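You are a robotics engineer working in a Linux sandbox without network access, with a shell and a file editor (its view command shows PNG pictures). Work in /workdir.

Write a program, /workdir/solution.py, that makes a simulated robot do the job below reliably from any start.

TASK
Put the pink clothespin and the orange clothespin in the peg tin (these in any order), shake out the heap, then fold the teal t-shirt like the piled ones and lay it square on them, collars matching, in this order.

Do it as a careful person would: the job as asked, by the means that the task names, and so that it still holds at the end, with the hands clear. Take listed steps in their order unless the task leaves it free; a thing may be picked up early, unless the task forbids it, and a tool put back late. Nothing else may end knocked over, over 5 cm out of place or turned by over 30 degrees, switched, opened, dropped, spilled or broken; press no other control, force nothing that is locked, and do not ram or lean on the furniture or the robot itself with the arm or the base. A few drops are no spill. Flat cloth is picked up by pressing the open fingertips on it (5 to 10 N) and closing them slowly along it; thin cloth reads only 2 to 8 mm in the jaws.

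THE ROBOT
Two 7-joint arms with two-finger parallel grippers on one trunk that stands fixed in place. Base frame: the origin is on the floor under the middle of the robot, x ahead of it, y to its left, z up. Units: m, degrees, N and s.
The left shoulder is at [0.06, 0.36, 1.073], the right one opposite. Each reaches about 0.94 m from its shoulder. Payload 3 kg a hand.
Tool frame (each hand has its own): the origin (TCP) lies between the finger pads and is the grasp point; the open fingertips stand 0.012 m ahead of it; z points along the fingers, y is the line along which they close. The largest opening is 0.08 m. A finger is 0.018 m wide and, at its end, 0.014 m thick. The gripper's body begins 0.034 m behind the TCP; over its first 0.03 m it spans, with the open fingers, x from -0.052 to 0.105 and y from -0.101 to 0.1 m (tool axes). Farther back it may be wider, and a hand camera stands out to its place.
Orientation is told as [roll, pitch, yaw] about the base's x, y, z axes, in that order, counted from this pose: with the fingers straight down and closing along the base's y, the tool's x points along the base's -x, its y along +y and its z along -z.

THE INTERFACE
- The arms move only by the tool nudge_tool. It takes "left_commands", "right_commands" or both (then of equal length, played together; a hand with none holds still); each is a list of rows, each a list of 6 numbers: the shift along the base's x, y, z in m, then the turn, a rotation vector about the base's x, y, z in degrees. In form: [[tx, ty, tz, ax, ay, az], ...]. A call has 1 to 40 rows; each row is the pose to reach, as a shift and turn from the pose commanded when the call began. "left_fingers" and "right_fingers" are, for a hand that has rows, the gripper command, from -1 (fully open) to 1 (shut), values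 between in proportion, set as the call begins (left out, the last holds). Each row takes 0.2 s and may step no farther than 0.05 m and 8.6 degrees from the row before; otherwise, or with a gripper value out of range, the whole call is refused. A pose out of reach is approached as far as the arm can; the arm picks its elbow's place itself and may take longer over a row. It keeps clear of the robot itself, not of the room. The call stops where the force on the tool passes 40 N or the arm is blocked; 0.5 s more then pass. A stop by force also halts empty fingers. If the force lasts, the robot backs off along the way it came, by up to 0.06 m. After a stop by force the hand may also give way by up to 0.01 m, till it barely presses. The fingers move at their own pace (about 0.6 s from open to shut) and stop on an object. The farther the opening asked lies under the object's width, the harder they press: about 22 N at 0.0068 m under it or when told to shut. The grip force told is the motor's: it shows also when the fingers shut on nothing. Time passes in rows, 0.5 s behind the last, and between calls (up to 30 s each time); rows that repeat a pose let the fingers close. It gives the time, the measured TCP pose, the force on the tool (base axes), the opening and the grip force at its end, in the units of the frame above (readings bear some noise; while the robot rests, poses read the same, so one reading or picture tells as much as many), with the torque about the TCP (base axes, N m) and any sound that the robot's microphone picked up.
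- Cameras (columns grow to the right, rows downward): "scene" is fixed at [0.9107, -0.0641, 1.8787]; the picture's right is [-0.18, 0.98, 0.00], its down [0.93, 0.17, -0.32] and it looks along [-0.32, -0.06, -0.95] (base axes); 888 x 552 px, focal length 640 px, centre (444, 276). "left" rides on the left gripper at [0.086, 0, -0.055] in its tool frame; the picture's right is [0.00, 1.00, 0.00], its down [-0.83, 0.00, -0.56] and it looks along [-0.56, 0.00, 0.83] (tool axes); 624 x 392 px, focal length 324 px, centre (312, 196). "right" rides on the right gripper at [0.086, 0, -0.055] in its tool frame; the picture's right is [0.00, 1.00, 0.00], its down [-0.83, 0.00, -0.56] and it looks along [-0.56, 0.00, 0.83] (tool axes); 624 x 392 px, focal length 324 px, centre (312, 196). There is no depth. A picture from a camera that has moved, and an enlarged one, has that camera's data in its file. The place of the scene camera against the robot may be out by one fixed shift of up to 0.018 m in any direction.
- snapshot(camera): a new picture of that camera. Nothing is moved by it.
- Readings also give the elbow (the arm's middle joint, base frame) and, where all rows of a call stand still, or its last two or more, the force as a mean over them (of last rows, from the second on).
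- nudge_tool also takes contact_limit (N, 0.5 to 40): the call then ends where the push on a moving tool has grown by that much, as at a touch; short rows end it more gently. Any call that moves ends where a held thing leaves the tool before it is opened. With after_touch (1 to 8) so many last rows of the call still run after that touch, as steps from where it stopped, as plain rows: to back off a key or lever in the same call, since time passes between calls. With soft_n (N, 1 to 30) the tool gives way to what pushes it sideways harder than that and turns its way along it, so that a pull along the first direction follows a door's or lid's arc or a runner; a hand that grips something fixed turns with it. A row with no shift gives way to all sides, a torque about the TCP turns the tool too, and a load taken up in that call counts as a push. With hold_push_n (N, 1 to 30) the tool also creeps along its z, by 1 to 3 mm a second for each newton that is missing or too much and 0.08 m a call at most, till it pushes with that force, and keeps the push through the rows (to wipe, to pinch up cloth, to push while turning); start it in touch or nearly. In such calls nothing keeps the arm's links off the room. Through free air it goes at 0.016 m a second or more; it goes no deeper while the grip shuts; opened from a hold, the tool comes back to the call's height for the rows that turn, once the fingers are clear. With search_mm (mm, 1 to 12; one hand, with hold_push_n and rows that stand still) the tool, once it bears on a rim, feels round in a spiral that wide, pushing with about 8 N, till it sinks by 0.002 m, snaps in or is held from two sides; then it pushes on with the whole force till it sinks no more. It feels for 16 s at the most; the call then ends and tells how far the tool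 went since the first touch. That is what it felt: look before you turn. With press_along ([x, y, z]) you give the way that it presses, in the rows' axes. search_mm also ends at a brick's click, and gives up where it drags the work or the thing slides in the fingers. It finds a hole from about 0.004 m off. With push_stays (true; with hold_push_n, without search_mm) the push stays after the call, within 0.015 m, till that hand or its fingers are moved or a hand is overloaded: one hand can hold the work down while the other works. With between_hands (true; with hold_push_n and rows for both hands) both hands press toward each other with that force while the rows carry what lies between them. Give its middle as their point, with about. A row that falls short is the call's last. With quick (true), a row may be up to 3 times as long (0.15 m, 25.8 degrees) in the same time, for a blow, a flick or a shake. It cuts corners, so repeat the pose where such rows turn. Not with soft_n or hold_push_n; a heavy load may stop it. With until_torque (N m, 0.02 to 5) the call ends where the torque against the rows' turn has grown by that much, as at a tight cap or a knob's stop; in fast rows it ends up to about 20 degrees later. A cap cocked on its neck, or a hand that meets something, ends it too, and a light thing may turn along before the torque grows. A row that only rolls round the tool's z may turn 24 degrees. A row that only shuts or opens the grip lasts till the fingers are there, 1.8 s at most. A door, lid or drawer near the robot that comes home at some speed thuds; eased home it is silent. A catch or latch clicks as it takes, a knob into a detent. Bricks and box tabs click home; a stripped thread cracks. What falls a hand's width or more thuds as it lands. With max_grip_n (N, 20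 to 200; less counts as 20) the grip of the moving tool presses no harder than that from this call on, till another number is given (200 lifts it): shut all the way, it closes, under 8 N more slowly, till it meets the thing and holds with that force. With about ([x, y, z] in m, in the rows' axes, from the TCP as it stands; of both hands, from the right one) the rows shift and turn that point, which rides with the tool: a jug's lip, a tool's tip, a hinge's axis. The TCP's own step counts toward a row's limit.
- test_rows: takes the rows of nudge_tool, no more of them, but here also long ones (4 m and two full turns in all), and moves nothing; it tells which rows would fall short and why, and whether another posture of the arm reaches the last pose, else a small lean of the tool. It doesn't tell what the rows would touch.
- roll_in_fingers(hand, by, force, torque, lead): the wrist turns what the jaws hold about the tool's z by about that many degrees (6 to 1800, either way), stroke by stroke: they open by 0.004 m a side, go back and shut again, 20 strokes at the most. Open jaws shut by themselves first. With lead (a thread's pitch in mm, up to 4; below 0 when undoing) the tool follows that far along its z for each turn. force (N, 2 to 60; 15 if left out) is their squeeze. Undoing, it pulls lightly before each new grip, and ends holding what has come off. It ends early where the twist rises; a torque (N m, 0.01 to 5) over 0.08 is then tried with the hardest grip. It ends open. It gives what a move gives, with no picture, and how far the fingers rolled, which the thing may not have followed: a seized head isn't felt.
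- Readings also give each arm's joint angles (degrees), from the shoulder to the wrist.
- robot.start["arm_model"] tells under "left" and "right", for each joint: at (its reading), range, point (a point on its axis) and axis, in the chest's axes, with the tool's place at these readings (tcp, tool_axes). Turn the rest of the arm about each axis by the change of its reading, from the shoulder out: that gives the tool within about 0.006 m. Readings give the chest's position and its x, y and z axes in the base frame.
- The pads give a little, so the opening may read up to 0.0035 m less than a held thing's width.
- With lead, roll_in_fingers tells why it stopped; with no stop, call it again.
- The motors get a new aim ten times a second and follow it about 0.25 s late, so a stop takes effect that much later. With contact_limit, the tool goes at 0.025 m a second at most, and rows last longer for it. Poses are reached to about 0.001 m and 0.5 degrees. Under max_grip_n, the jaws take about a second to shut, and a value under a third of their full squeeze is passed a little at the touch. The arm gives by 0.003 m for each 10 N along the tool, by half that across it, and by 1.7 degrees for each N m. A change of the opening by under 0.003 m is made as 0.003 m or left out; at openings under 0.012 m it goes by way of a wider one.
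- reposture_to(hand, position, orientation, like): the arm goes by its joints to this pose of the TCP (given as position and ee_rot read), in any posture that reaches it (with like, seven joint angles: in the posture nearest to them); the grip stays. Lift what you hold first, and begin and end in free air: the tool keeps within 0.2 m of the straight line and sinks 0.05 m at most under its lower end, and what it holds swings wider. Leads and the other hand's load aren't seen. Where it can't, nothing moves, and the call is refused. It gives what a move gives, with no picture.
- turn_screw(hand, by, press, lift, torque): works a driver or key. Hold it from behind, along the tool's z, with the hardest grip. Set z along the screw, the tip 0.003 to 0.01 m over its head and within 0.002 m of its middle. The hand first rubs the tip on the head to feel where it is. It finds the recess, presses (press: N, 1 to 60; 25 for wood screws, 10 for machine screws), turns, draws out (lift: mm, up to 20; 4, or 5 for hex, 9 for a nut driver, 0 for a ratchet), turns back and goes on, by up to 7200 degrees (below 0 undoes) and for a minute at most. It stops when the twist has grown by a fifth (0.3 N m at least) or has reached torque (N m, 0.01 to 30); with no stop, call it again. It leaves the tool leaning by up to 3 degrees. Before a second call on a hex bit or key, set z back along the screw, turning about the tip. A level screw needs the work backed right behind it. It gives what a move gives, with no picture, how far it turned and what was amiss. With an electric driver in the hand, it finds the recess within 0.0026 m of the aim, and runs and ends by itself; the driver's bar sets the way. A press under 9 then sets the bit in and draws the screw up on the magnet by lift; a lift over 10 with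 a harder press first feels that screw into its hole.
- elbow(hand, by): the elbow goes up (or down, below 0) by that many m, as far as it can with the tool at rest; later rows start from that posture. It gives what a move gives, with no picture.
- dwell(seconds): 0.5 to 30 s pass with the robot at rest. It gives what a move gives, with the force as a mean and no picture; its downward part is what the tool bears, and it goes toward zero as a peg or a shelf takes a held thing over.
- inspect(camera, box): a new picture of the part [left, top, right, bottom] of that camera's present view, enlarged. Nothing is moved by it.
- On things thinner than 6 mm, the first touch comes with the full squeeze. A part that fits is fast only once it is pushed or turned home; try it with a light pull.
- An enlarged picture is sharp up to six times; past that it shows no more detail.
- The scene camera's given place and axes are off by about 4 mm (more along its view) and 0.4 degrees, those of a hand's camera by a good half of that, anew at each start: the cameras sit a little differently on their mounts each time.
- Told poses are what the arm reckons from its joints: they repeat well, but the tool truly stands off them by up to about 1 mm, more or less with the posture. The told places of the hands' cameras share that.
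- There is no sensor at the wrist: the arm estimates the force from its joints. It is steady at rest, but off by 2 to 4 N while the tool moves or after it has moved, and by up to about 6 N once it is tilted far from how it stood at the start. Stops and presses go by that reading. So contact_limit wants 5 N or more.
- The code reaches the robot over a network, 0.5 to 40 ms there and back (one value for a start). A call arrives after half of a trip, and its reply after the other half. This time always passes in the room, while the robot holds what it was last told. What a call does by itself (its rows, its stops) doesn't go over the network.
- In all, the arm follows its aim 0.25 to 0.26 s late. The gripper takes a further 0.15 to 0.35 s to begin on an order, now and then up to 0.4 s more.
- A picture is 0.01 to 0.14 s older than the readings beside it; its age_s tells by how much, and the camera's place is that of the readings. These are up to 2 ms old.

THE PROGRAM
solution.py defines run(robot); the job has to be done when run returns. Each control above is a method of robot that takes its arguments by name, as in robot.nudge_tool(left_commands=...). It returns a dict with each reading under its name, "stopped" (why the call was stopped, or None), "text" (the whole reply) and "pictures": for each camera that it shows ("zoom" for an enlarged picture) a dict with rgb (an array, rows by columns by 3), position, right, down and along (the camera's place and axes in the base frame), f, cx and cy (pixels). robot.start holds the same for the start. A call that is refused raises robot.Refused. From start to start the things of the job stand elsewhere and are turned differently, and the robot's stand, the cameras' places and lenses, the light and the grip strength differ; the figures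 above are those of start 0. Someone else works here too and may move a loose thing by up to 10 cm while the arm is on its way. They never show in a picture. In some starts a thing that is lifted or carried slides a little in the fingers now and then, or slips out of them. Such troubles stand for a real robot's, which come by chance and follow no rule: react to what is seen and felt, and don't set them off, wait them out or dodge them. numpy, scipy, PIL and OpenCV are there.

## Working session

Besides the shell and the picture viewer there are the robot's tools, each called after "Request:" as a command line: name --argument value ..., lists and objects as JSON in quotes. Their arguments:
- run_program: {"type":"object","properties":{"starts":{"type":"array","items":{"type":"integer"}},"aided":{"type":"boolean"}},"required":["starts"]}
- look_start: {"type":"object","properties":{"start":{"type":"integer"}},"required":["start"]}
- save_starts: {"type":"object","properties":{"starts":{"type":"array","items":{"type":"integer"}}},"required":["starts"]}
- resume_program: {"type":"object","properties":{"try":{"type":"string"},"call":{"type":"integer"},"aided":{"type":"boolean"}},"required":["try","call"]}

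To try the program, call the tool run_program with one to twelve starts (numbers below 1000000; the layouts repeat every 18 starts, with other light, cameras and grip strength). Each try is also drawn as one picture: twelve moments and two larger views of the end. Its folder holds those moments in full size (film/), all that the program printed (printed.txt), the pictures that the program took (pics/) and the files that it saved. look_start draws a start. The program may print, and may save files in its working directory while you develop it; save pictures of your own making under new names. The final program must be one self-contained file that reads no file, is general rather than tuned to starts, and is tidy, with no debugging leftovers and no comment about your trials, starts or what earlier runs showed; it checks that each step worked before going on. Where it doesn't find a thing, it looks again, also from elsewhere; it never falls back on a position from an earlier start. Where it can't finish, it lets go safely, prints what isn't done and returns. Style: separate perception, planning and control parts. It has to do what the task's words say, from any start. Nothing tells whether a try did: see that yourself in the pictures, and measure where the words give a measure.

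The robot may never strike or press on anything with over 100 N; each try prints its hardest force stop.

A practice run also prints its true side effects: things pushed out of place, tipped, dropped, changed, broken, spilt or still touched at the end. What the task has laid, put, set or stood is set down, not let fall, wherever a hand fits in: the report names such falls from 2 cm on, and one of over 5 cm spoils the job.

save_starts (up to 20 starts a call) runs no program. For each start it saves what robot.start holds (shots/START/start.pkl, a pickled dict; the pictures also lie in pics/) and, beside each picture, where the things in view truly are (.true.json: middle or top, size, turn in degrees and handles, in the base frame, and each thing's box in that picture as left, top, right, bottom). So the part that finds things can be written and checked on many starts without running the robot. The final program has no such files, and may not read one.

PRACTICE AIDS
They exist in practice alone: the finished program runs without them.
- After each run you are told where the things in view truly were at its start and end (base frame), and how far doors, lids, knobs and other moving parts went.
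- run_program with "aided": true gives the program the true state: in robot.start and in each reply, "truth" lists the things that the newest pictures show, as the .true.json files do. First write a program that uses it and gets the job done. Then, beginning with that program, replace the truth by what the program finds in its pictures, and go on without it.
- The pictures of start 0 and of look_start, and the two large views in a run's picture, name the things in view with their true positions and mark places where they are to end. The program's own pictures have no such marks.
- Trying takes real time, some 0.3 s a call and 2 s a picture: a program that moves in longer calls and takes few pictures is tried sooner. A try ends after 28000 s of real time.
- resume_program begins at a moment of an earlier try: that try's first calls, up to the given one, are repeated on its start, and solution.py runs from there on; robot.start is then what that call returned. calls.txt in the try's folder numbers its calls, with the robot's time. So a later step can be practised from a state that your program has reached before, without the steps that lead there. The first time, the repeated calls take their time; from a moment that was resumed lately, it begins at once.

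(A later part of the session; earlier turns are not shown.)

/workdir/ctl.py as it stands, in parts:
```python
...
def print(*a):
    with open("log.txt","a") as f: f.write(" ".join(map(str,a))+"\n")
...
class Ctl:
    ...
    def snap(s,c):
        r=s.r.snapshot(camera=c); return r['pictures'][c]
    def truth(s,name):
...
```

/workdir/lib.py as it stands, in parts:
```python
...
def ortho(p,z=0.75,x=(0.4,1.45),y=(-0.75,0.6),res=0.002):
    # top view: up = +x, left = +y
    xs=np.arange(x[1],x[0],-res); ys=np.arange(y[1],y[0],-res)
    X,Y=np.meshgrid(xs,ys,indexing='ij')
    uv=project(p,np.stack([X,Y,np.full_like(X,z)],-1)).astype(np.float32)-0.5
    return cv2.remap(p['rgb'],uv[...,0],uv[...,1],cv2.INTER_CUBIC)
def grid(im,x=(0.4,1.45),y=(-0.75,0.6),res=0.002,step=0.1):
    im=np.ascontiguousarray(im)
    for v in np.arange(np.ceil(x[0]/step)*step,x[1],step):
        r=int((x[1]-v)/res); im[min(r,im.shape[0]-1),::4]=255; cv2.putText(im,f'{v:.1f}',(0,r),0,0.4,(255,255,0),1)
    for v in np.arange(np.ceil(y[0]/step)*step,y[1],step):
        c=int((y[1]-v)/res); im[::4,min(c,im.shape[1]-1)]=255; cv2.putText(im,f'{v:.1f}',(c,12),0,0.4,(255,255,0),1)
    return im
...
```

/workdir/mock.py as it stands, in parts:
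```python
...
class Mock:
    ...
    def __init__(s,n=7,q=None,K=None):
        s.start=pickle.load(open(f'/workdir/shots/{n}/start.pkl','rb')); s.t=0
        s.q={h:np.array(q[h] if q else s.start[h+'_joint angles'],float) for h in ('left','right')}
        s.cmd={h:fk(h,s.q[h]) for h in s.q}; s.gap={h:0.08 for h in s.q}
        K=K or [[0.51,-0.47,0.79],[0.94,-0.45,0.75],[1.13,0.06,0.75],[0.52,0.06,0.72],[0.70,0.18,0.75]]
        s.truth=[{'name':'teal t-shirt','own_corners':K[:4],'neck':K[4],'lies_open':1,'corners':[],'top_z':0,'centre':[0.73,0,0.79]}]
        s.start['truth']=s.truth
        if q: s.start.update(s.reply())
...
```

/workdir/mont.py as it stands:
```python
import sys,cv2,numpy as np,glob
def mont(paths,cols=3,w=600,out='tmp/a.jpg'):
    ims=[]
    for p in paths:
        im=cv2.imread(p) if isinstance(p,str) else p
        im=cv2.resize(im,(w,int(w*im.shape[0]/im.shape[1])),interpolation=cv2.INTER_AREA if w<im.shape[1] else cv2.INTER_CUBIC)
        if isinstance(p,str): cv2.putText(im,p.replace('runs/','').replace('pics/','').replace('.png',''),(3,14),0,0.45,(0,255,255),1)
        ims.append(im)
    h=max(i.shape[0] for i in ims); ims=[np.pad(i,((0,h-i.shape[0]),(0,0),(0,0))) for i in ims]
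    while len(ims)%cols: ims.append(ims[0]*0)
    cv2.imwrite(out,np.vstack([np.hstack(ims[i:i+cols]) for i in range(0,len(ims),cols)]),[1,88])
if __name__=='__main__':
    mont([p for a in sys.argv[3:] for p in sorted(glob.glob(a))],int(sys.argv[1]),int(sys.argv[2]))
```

```bash
cd /workdir && python3 - <<'E'
from lib import *
from mont import mont
import pickle
ims=[]
for n in (0,3,7,9,2,4,11,17):
    S=pickle.load(open(f'shots/{n}/start.pkl','rb')); p={k:(np.array(v) if isinstance(v,list) else v) for k,v in S['pictures']['scene'].items()}
    im=grid(ortho(p,0.765,(0.55,0.92),(-0.2,0.17),0.0008),(0.55,0.92),(-0.2,0.17),0.0008); cv2.putText(im,str(n),(200,450),0,0.6,(255,255,0),1); ims.append(im[:,:,::-1].copy())
mont(ims,4,462)
print(S.keys())
E
```

```text
dict_keys(['stopped', 'text', 'time', 'left_position', 'left_ee_rot', 'left_wrist_force', 'left_ft_torque', 'left_finger_gap', 'left_gripper_force', 'left_joint angles', 'left_elbow', 'right_position', 'right_ee_rot', 'right_wrist_force', 'right_ft_torque', 'right_finger_gap', 'right_gripper_force', 'right_joint angles', 'right_elbow', 'chest position', 'chest axes', 'pictures', 'arm_model'])
```

View /workdir/tmp/a.jpg

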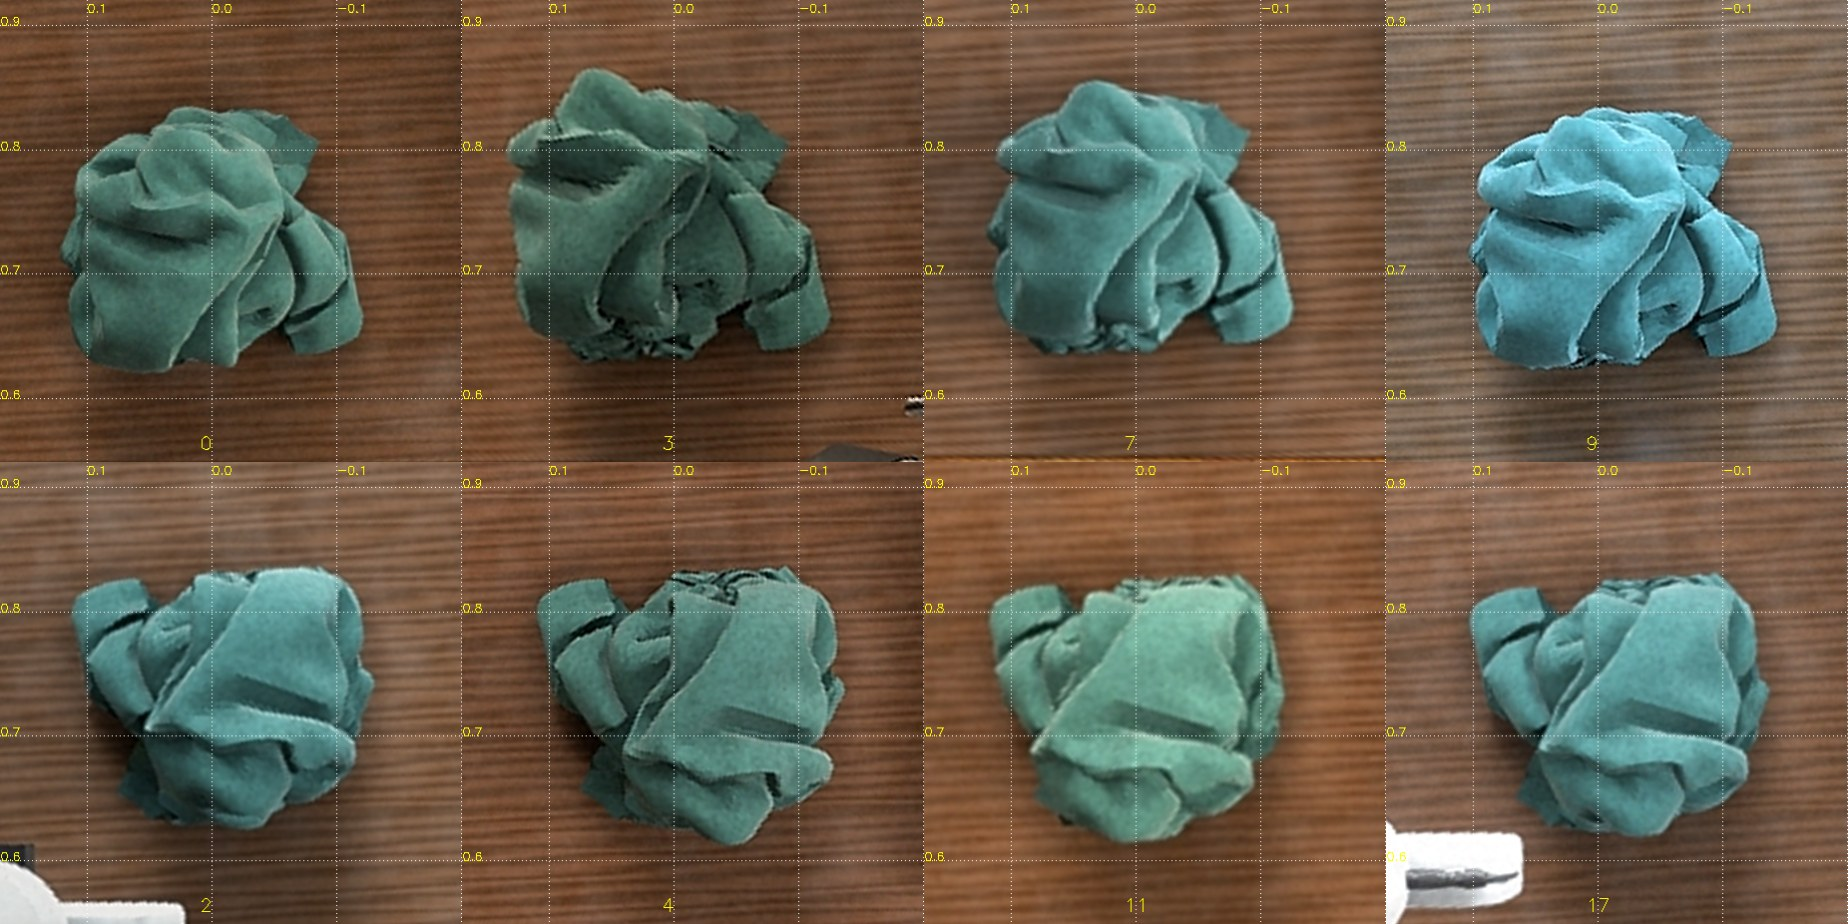

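```bash
cd /workdir && (time python3 opt.py shirt) 2>&1 | tail -14
```

```text
init [[-0.25 -0.26 -0.33 -0.07 -0.02 -0.02 -0.02 -0.06 -0.08 -0.03]
 [-0.23 -0.26 -0.3  -0.07  0.05 -0.   -0.02 -0.06 -0.07 -0.01]]
[[0.791, 1.386], [0.826, 1.364], [0.833, 1.35], [0.715, 1.321], [0.587, 1.289], [0.624, 1.382], [0.738, 1.316], [0.869, 1.282], [0.847, 1.412], [0.88, 1.277], [0.894, 1.139]]
[[-0.02 -0.07 -0.1  -0.05 -0.09 -0.02 -0.05 -0.05 -0.09 -0.05]
 [-0.01 -0.07 -0.09 -0.02  0.07  0.01 -0.05 -0.04 -0.08 -0.  ]]

real	3m3.840s
user	3m2.246s
sys	0m0.168s
```

```bash
cd /workdir && ls && cat ctl.py common.py see.py && cat exp.py
```

```text
chain.py
clear.py
common.py
crop.py
ctl.py
exp.py
exp_fold.py
exp_swing.py
exp_t.py
kin.py
lg.py
lib.py
mock.py
mont.py
opt.py
pics
runs
see.py
shots
solution.py
start0
t.py
tmp
tv.py
import numpy as np, time
def print(*a):
    with open("log.txt","a") as f: f.write(" ".join(map(str,a))+"\n")
from scipy.spatial.transform import Rotation as Rot, Slerp
R0=np.diag([-1.,1.,-1.])
def rpy(r=0,p=0,y=0): return Rot.from_euler('xyz',[r,p,y],degrees=True).as_matrix()@R0
def frame(z,x):
    z=np.array(z,float); z/=np.linalg.norm(z); x=np.array(x,float); x=x-z*(x@z); x/=np.linalg.norm(x)
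    return np.stack([x,np.cross(z,x),z],1)
def fing(gap): return float(np.clip(1-gap/0.04,-1,1))
class Ctl:
    def __init__(s,robot):
        s.r=robot; s.last=robot.start; s.cmd={}; s.t0=time.time()
        for h in ('left','right'): s.sync(h)
    def pos(s,h): return np.array(s.last[h+'_position'])
    def rot(s,h): return rpy(*s.last[h+'_ee_rot'])
    def gap(s,h): return s.last[h+'_finger_gap']
    def force(s,h): return np.array(s.last[h+'_wrist_force'])
    def sync(s,h): s.cmd[h]=(s.pos(h),s.rot(h))
    def log(s,tag=''):
        L=s.last
        print(f"[{L['time']:.1f}s rt{time.time()-s.t0:.0f}] {tag} stop={L['stopped']}")
        for h in ('left','right'):
            print('    ',h[0],L[h+'_position'],L[h+'_ee_rot'],'F',L[h+'_wrist_force'],'gap',L[h+'_finger_gap'],'q',L[h+'_joint angles'])
    def rows(s,poses,fingers=None,tag='',**kw):
        """poses: hand -> list of (p,R), equal lengths"""
        k=3 if kw.get('quick') else 1
        fine={h:[] for h in poses}; cur=dict(s.cmd)
        for i in range(len(next(iter(poses.values())))):
            m=1
            for h in poses:
                p,R=poses[h][i]; a=np.linalg.norm(Rot.from_matrix(R@cur[h][1].T).as_rotvec(degrees=True))
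                m=max(m,int(np.ceil(np.linalg.norm(p-cur[h][0])/(0.0497*k))),int(np.ceil(a/(8.55*k))))
            if m>1: print('   split row',i,m)
            for h in poses:
                p,R=poses[h][i]; p0,Ra=cur[h]; rv=Rot.from_matrix(R@Ra.T).as_rotvec()
                fine[h]+=[(p0+(p-p0)*j/m,Rot.from_rotvec(rv*j/m).as_matrix()@Ra) for j in range(1,m+1)]; cur[h]=(p,R)
        poses=fine
        n=len(next(iter(poses.values())))
        for a in range(0,n,40):
            args=dict(kw)
            for h,ps in poses.items():
                p0,Ra=s.cmd[h]
                args[h+'_commands']=[list(map(float,np.r_[p-p0,Rot.from_matrix(R@Ra.T).as_rotvec(degrees=True)])) for p,R in ps[a:a+40]]
                if fingers and h in fingers and a==0: args[h+'_fingers']=float(fingers[h])
            s.last=s.r.nudge_tool(**args)
            for h,ps in poses.items():
                p,R=ps[a:a+40][-1]
                if s.last['stopped'] or np.linalg.norm(p-s.pos(h))>0.006 or 'hold_push_n' in kw: s.sync(h)
                else: s.cmd[h]=(np.array(p,float),R)
            if s.last['stopped']: break
        s.log(tag)
        return s.last
    def path(s,way,step=0.045,turn=8.0,hold=0,**kw):
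        """way: hand -> list of waypoints (p,R); p or R may be None"""
        poses={h:[] for h in way}; cur={h:s.cmd[h] for h in way}
        for k in range(len(next(iter(way.values())))):
            seg={}; n=1
            for h in way:
                p,R=way[h][k]; p0,Ra=cur[h]
                p=p0 if p is None else np.array(p,float); R=Ra if R is None else R
                rv=Rot.from_matrix(R@Ra.T).as_rotvec()
                n=max(n,int(np.ceil(np.linalg.norm(p-p0)/step-1e-6)),int(np.ceil(np.degrees(np.linalg.norm(rv))/turn-1e-6)))
                seg[h]=(p0,Ra,p,rv); cur[h]=(p,R)
            for h,(p0,Ra,p,rv) in seg.items():
                poses[h]+=[(p0+(p-p0)*i/n,Rot.from_rotvec(rv*i/n).as_matrix()@Ra) for i in range(1,n+1)]
        for h in way: poses[h]+=[poses[h][-1]]*hold
        return s.rows(poses,**kw)
    def move(s,h,p=None,R=None,f=None,**kw):
        return s.path({h:[(p,R)]},fingers=None if f is None else {h:f},**kw)
    def move2(s,pl=None,Rl=None,pr=None,Rr=None,f=None,**kw):
        return s.path({'left':[(pl,Rl)],'right':[(pr,Rr)]},fingers=None if f is None else {'left':f,'right':f},**kw)
    def jump(s,h,p,R,like):
        s.last=s.r.reposture_to(hand=h,position=list(map(float,p)),orientation=list(map(float,Rot.from_matrix(R@R0).as_euler('xyz',degrees=True))),like=list(map(float,like)))
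        s.sync(h); s.log('jump')
    def snap(s,c):
        r=s.r.snapshot(camera=c); return r['pictures'][c]
    def truth(s,name):
        for t in s.last.get('truth',[]):
            if t['name']==name: return t
def shirt(c,cam='scene'):
    r=c.r.snapshot(camera=cam)
    t=[x for x in r.get('truth',[]) if x['name']=='teal t-shirt']
    if not t:
        t=[x for x in c.r.snapshot(camera='scene').get('truth',[]) if x['name']=='teal t-shirt']
    t=t[0]; print('   SHIRT',t['own_corners'],t['neck'],t['lies_open'],t['corners'],t['top_z']); return np.array(t['own_corners']+[t['neck']])
SH={'left':np.array([0.06,0.36]),'right':np.array([0.06,-0.36])}
def lean(h,p,yaw,tilt):
    d=np.array(p[:2])-SH[h]; d/=np.linalg.norm(d)
    return Rot.from_rotvec(np.radians(tilt)*np.array([d[1],-d[0],0])).as_matrix()@rpy(0,0,yaw)
def fwd(yaw,tilt): return Rot.from_euler('y',-tilt,degrees=True).as_matrix()@rpy(0,0,yaw)
def need(h,p):
    return float(np.interp(np.linalg.norm(np.array(p[:2])-SH[h]),[0.785,0.83,0.86,0.875],[0,15,30,45]))
def pinch(c,h,p,yaw,gap=0.045,z=0.75):
    R=lean(h,p,yaw,need(h,p))
    c.path({h:[([p[0],p[1],z+0.13],R),([p[0],p[1],z+0.035],R)]},fingers={h:fing(gap)},tag='above')
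    c.move(h,[p[0],p[1],z+0.008],contact_limit=6,tag='touch')
    c.move(h,f=1,tag='close')
def pinch2(c,P,yaw,gap=0.03):
    R={h:lean(h,P[h],yaw[h],need(h,P[h])) for h in P}
    c.path({h:[(np.array(P[h])+[0,0,0.13],R[h]),(np.array(P[h])+[0,0,0.035],R[h])] for h in P},fingers={h:fing(gap) for h in P},tag='above')
    for h in P: c.move(h,np.array(P[h])+[0,0,0.006],contact_limit=6,tag='touch')
    c.path({h:[(None,None)] for h in P},fingers={h:1 for h in P},tag='close')
STARTX={0.5046:0,0.6081:1,0.5667:2,0.6719:3,0.3334:4,0.4792:5,0.4814:6,0.4078:7,0.5684:8,0.4058:9,0.4815:10,0.3344:11,0.4837:12,0.4057:13,0.524:14,0.5711:15,0.4077:16,0.6441:17}
def view(c,y=-0.13):
    c.move2([0.52,y+0.2,1.3],rpy(0,10,0),[0.52,y-0.2,1.3],rpy(0,10,0),tag='view',step=0.1,turn=20,quick=True,hold=1)
    c.snap('left'); c.snap('right'); return shirt(c)
def auto(h,p,yaw,least=0,reach=0.695):
    r=np.linalg.norm(np.array(p[:2])-SH[h]); dz=p[2]-1.073
    t=np.radians(np.arange(least,95,1.0))
    d=np.hypot(r-0.207*np.sin(t)-0.088*np.cos(t),dz+0.207*np.cos(t)-0.088*np.sin(t))
    ok=np.nonzero(d<=max(reach,d.min()+0.004))[0][0]
    return lean(h,p,yaw,np.degrees(t[ok]))
def soft(h,p,yaw):
    r=np.linalg.norm(np.array(p[:2])-SH[h])
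    return lean(h,p,yaw,float(np.clip(50+100*(r-0.7)+100*max(p[2]-1.45,-0.35),15,85)))
import cv2
X0,X1,Y0,Y1,RES=0.45,1.25,-0.70,0.45,0.002
GX,GY=np.meshgrid(np.arange(X1,X0,-RES),np.arange(Y1,Y0,-RES),indexing='ij')
def project(p,X):
    d=np.asarray(X,float)-np.array(p['position']); z=d@np.array(p['along'])
    return np.stack([p['cx']+p['f']*(d@np.array(p['right']))/z,p['cy']+p['f']*(d@np.array(p['down']))/z],-1)
def top(p,z):
    uv=project(p,np.stack([GX,GY,np.zeros_like(GX)+z],-1)).astype(np.float32)-0.5
    return cv2.remap(np.ascontiguousarray(p['rgb']),uv[...,0],uv[...,1],cv2.INTER_LINEAR)
def teal(rgb):
    r,g,b=np.moveaxis(cv2.GaussianBlur(rgb,(0,0),0.8).astype(np.float32),-1,0)
    return (np.minimum(g,b)-r)/(g+b+20)>0.07
def cloth(p,z):
    m=teal(top(p,z)).astype(np.uint8); n,lab,st,_=cv2.connectedComponentsWithStats(m)
    return lab==1+np.argmax(st[1:,4])
def pin2(c,P,R,gap=0.03,seq=False):
    W={h:[(np.array(P[h])+[0,0,0.10],R[h]),(np.array(P[h])+[0,0,0.032],R[h])] for h in P}
    if seq:
        for h in P: c.path({h:W[h]},fingers={h:fing(gap)},tag='above')
    else: c.path(W,fingers={h:fing(gap) for h in P},tag='above')
    assert not c.last['stopped']
    todo=list(P)
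    for k in range(3):
        c.rows({h:[c.cmd[h]]*7 for h in todo},hold_push_n=8,tag='press')
        c.rows({h:[c.cmd[h]] for h in todo},fingers={h:1 for h in todo},hold_push_n=8,tag='close')
        todo=[h for h in todo if c.gap(h)<0.001]
        if not todo: return
        gap+=0.015
        c.path({h:[(np.array(P[h])+[0.006*(k+1)*(1 if h=='left' else -1),0,0.032],R[h])] for h in todo},fingers={h:fing(gap) for h in todo},hold=2,tag='again')
    assert 0
def tl(yaw,t): return rpy(0,0,yaw)@Rot.from_euler('y',t,degrees=True).as_matrix()

def pair(l,phi,d,a,b,yl=-90,yr=90):
    l=np.array(l,float); r=l+d*np.array([np.sin(np.radians(phi)),-np.cos(np.radians(phi)),0])
    return (l,lean('left',l,phi+yl,a)),(r,lean('right',r,phi+yr,b))
def run(robot):
    c=Ctl(robot)
    l,r=c.pos('left'),c.pos('right')
    c.move2([0.525,l[1]+0.005,0.775],None,[0.51,r[1]+0.012,0.80],None,tag='lower')
    c.move2(f=fing(0.035),tag='open')
    c.move2([0.48,l[1],0.88],None,[0.47,r[1],0.91],None,tag='up')
    K=shirt(c)
    n=K[4][:2]; hem=K[1][:2]-[0.22,0.012]; v=(n-hem)/np.linalg.norm(n-hem); u=np.array([-v[1],v[0]]); m=n-0.333*v
    P={'left':np.r_[m+0.143*u,0.75],'right':np.r_[m-0.143*u,0.75]}; print(P); R={'left':tl(-15,-18),'right':tl(175,15)}
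    c.jump('left',[0.5,0.1,0.95],R['left'],[35,20,0,115,-15,35,45])
    c.jump('right',P['right']+[0,0,0.13],R['right'],[-3,55,30,65,-35,45,-150])
    c.move('left',P['left']+[-0.03,0.1,0.1])
    pin2(c,P,R,0.035,True); shirt(c)
    d=P['right'][0]-P['left'][0]+0.005
    def play(L,tag,**k):
        w=[pair(l,phi,d,a,b,**Y) for l,phi,a,b in L]; W={'left':[a[0] for a in w],'right':[a[1] for a in w]}
        c.path(W,tag=tag,**k); return shirt(c)
    l=P['left']; Y={}
    play([([l[0]-0.01,l[1]+0.04,0.9],80,20,20),([l[0],l[1]+0.12,1.19],55,25,25)],'lift')
    play([([0.72,-0.02,1.17],15,40,30),([0.885,-0.03,1.12],0,60,45)],'rotate',hold=3); c.snap('left'); c.snap('right')
    K=play([([0.86,-0.03,1.09],0,58,42),([0.77,-0.03,1.045],0,45,32),([0.57,-0.03,0.86],0,25,15),([0.47,-0.03,0.79],0,20,10)],'lay',step=0.035)
    c.move('right',f=fing(0.05),tag='open')
    c.move('right',c.pos('right')+[0.02,-0.03,0.10])
    c.path({'right':[([0.66,-0.2,1.02],rpy(0,0,90)),([0.76,-0.06,1.0],rpy(0,0,90))]},tag='look'); c.snap('right'); K=shirt(c)
    for k,(gap,dx) in enumerate([(0.06,-0.035),(0.08,-0.04),(0.08,-0.06)]):
        p=np.array([K[4][0]+dx,K[4][1]+0.143,0.75]); print('shoulder',p)
        pin2(c,{'right':p},{'right':rpy(0,0,90)},gap); c.snap('right')
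        c.move('right',p+[-0.02,0,0.15],tag='try'); c.snap('right'); c.snap('left'); Q=shirt(c)
        if Q[0][2]>0.765 or k==2: break
        c.move('right',p+[0,0,0.02]); c.move('right',f=fing(gap)); c.move('right',p+[0,0,0.2]); c.snap('right'); K=shirt(c)
    d=np.linalg.norm((p-c.pos('left'))[:2])-0.005; print('d',d)
    Y=dict(yl=-180,yr=0)
    play([([0.49,0.0,0.92],80,20,5),([0.56,0.07,1.27],50,20,25)],'lift')
    play([([0.70,0.12,1.28],15,35,35),([0.82,0.12,1.27],0,45,45)],'rotate',hold=2); c.snap('left'); c.snap('right')
    X=0.845; g=lambda s,h,t:([X-s,0.12,0.75+h],0,t,t)
    play([g(0.015,0.5,45),g(0.175,0.34,30),g(0.305,0.32,15)],'out',step=0.035); c.snap('left'); c.snap('right')
    play([g(0.28,0.30,15),g(0.025,0.05,14),g(0,0.03,14)],'back',step=0.035)
    c.move2(f=fing(0.045),tag='open')
    play([g(0,0.14,20)],'up')
    c.jump('left',[0.52,0.2,1.3],rpy(0,10,0),[30,-4,-10,88,1,105,19]); view(c,0)
```

```bash
cd /workdir && cat lib.py && cat runs/008_start7/solution.py | sed -n '/^def run/,$p' && ls runs runs/016* && cat mock.py lg.py mont.py tv.py crop.py
```

```text
import numpy as np, cv2, json, pickle
def loadpic(path):
    p=json.load(open(path.replace('.png','.json')))
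    p={k:(np.array(v) if isinstance(v,list) else v) for k,v in p.items()}
    p['rgb']=cv2.imread(path)[:,:,::-1].copy()
    return p
def project(p,X):
    d=np.asarray(X,float)-p['position']
    z=d@p['along']
    return np.stack([p['cx']+p['f']*(d@p['right'])/z,p['cy']+p['f']*(d@p['down'])/z],-1)
def ortho(p,z=0.75,x=(0.4,1.45),y=(-0.75,0.6),res=0.002):
    # top view: up = +x, left = +y
    xs=np.arange(x[1],x[0],-res); ys=np.arange(y[1],y[0],-res)
    X,Y=np.meshgrid(xs,ys,indexing='ij')
    uv=project(p,np.stack([X,Y,np.full_like(X,z)],-1)).astype(np.float32)-0.5
    return cv2.remap(p['rgb'],uv[...,0],uv[...,1],cv2.INTER_CUBIC)
def grid(im,x=(0.4,1.45),y=(-0.75,0.6),res=0.002,step=0.1):
    im=np.ascontiguousarray(im)
    for v in np.arange(np.ceil(x[0]/step)*step,x[1],step):
        r=int((x[1]-v)/res); im[min(r,im.shape[0]-1),::4]=255; cv2.putText(im,f'{v:.1f}',(0,r),0,0.4,(255,255,0),1)
    for v in np.arange(np.ceil(y[0]/step)*step,y[1],step):
        c=int((y[1]-v)/res); im[::4,min(c,im.shape[1]-1)]=255; cv2.putText(im,f'{v:.1f}',(c,12),0,0.4,(255,255,0),1)
    return im
def save(path,rgb): cv2.imwrite(path,np.ascontiguousarray(rgb[:,:,::-1]))
def run(robot):
    c=Ctl(robot)
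    pinch(c,'left',[0.632,0.0],-45,gap=0.04)
    yl,yr=0.09,-0.465
    def both(x,z,dz=0.0):
        a=np.array([x,yl,z+dz/2]); b=np.array([x,yr,z-dz/2]); return (a,soft('left',a,-90)),(b,soft('right',b,90))
    def play(tr,tag,quick=True):
        rows=[both(*r) for r in tr]
        c.rows({'left':[r[0] for r in rows],'right':[r[1] for r in rows]},quick=quick,tag=tag)
    def goto(*L,hold=0):
        c.path({'left':[both(*w)[0] for w in L],'right':[both(*w)[1] for w in L]},hold=hold,tag='goto')
    a,b=both(0.6,1.36)
    c.path({'left':[([0.63,0.02,1.0],None),a],'right':[([0.75,-0.42,1.05],None),b]},tag='side')
    c.move2(a[0]+[0,0.04,0],None,b[0]-[0,0.04,0],None,contact_limit=5,tag='taut')
    d=c.pos('left')[1]-c.pos('right')[1]-0.004; yl=yr+d; print('d',d)
    for tr in ([(0.53,1.36),(0.67,1.36),(0.80,1.34),(0.85,1.21),(0.85,1.07),(0.80,0.95)],
               [(0.53,1.36),(0.67,1.36),(0.80,1.36),(0.84,1.33),(0.82,1.20),(0.78,1.07),(0.74,0.95)],
               [(0.53,1.36),(0.67,1.36),(0.80,1.36),(0.82,1.23),(0.78,1.10),(0.72,0.98)]):
        goto((0.6,1.36),(0.40,1.36),hold=4); shirt(c)
        play(tr,'fling'); shirt(c)
        goto((0.56,0.81,-0.03)); shirt(c)
    c.move2(f=fing(0.04),tag='open')
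    goto((0.54,0.92))
    view(c)
runs:
002_start3
003_start7
004_start11
004_start7
005_start1
005_start11
005_start17
005_start3
005_start5
005_start7
006_start0
006_start1
006_start11
006_start17
006_start2
006_start3
006_start4
006_start7
007_start7
008_start7
009_start7
010_start7
011_start7
012_start7
013_start7
014_start7
015_start7
016_start7

runs/016_start7:
calls.txt
film
film.png
log.txt
pics
printed.txt
solution.py
import sys,runpy,numpy as np,pickle,os
from kin import *
from ctl import R0
class Refused(Exception): pass
class Mock:
    Refused=Refused
    def __init__(s,n=7,q=None,K=None):
        s.start=pickle.load(open(f'/workdir/shots/{n}/start.pkl','rb')); s.t=0
        s.q={h:np.array(q[h] if q else s.start[h+'_joint angles'],float) for h in ('left','right')}
        s.cmd={h:fk(h,s.q[h]) for h in s.q}; s.gap={h:0.08 for h in s.q}
        K=K or [[0.51,-0.47,0.79],[0.94,-0.45,0.75],[1.13,0.06,0.75],[0.52,0.06,0.72],[0.70,0.18,0.75]]
        s.truth=[{'name':'teal t-shirt','own_corners':K[:4],'neck':K[4],'lies_open':1,'corners':[],'top_z':0,'centre':[0.73,0,0.79]}]
        s.start['truth']=s.truth
        if q: s.start.update(s.reply())
    def reply(s):
        if s.t>20: s.truth[0]['neck']=[0.79,-0.17,0.75]
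        d=dict(s.start); d.update(time=s.t,stopped=None,truth=s.truth)
        for h in s.q:
            P,T=fk(h,s.q[h]); d[h+'_position']=P.round(4).tolist(); d[h+'_ee_rot']=Rot.from_matrix(T@R0).as_euler("xyz",degrees=True).round(2).tolist(); d[h+'_joint angles']=s.q[h].round().tolist(); d[h+'_finger_gap']=s.gap[h]
        return d
    def snapshot(s,camera): return s.reply()
    def reposture_to(s,hand,position,orientation,like=None):
        R=rpy(*orientation); q,e,a=ik(hand,position,R,like if like is not None else s.q[hand],200)
        if e>0.002: print('reposture fails',hand,position)
        s.q[hand]=q; s.cmd[hand]=(np.array(position,float),R); s.t+=2; return s.reply()
    def dwell(s,seconds): s.t+=seconds; return s.reply()
    def nudge_tool(s,quick=False,**a):
        k=3 if quick else 1; s.n=getattr(s,'n',0)+1
        for h in s.q:
            if h+'_commands' not in a: continue
            rows=np.array(a[h+'_commands']); assert 1<=len(rows)<=40
            if h+'_fingers' in a: s.gap[h]=max(0.003,(1-a[h+'_fingers'])*0.04)
            p0,Ra=s.cmd[h]; prev=np.zeros(6); worst=0; dq=0
            for r in rows:
                assert np.linalg.norm(r[:3]-prev[:3])<=0.05*k+1e-9
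                assert (Rot.from_rotvec(r[3:],degrees=True)*Rot.from_rotvec(prev[3:],degrees=True).inv()).magnitude()<=np.radians(8.6*k)
                prev=r; s.cmd[h]=(p0+r[:3],Rot.from_rotvec(r[3:],degrees=True).as_matrix()@Ra)
                q,e,an=ik(h,*s.cmd[h],s.q[h]); dq=max(dq,np.abs(q-s.q[h]).max()); s.q[h]=q; worst=max(worst,e)
            if worst>0.002 or dq>25: print('call',s.n,h,'short %.3f'%worst,'dq %.0f'%dq,s.cmd[h][0].round(3),s.q[h].round())
        s.t+=0.5+0.2*len(rows); return s.reply()
if __name__=='__main__':
    q=eval(sys.argv[2]) if len(sys.argv)>2 else None
    m=Mock(int(sys.argv[1]),q and {'left':q[0],'right':q[1]})
    os.chdir('/workdir/tmp'); open('log.txt','w')
    runpy.run_path('/workdir/solution.py')['run'](m); print('time',m.t); os.system('grep split log.txt')
import sys,re
for d in sys.argv[1:]:
    L=open(d+'/log.txt').read().split('\n'); print('==',d); out=[]
    for i,l in enumerate(L):
        if l.startswith('['):
            m=re.match(r'\[(.*?)s rt(\d+)\] (.*?) ?stop=(.*)',l); g=[re.search(r'gap (\S+)',L[i+k]).group(1) for k in (1,2)]
            st='' if m.group(4)=='None' or 'changed by as much' in m.group(4) else ' !!'+m.group(4)[:110]
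            out.append(f"{m.group(1)} {m.group(3)} {float(g[0])*1000:.1f}/{float(g[1])*1000:.1f}{st}")
        elif 'SHIRT' in l and '-s' in sys.argv[0:1]: out.append(l)
    print('; '.join(out), 'rt',m.group(2))
import sys,cv2,numpy as np,glob
def mont(paths,cols=3,w=600,out='tmp/a.jpg'):
    ims=[]
    for p in paths:
        im=cv2.imread(p) if isinstance(p,str) else p
        im=cv2.resize(im,(w,int(w*im.shape[0]/im.shape[1])),interpolation=cv2.INTER_AREA if w<im.shape[1] else cv2.INTER_CUBIC)
        if isinstance(p,str): cv2.putText(im,p.replace('runs/','').replace('pics/','').replace('.png',''),(3,14),0,0.45,(0,255,255),1)
        ims.append(im)
    h=max(i.shape[0] for i in ims); ims=[np.pad(i,((0,h-i.shape[0]),(0,0),(0,0))) for i in ims]
    while len(ims)%cols: ims.append(ims[0]*0)
    cv2.imwrite(out,np.vstack([np.hstack(ims[i:i+cols]) for i in range(0,len(ims),cols)]),[1,88])
if __name__=='__main__':
    mont([p for a in sys.argv[3:] for p in sorted(glob.glob(a))],int(sys.argv[1]),int(sys.argv[2]))
import sys,glob
from lib import *
from mont import mont
z=float(sys.argv[1]); ims=[]
for a in sys.argv[3:]:
  for f in sorted(glob.glob(a)):
    p=loadpic(f); im=grid(ortho(p,z,(0.45,1.2),(-0.68,0.42),0.0015),(0.45,1.2),(-0.68,0.42),0.0015)
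    cv2.putText(im,f.replace('runs/','').replace('pics/',''),(40,im.shape[0]-8),0,0.5,(255,255,0),1); ims.append(im[:,:,::-1].copy())
mont(ims,int(sys.argv[2]),ims[0].shape[1])
import sys,glob
from lib import *
from mont import mont
z=float(sys.argv[1]); x0,x1,y0,y1=map(float,sys.argv[2].split(',')); res=float(sys.argv[3]); ims=[]
for a in sys.argv[5:]:
  for f in sorted(glob.glob(a)):
    p=loadpic(f); im=grid(ortho(p,z,(x0,x1),(y0,y1),res),(x0,x1),(y0,y1),res)
    cv2.putText(im,f.replace('runs/','').replace('pics/',''),(40,im.shape[0]-8),0,0.45,(255,255,0),1); ims.append(im[:,:,::-1].copy())
mont(ims,int(sys.argv[4]),ims[0].shape[1])
```

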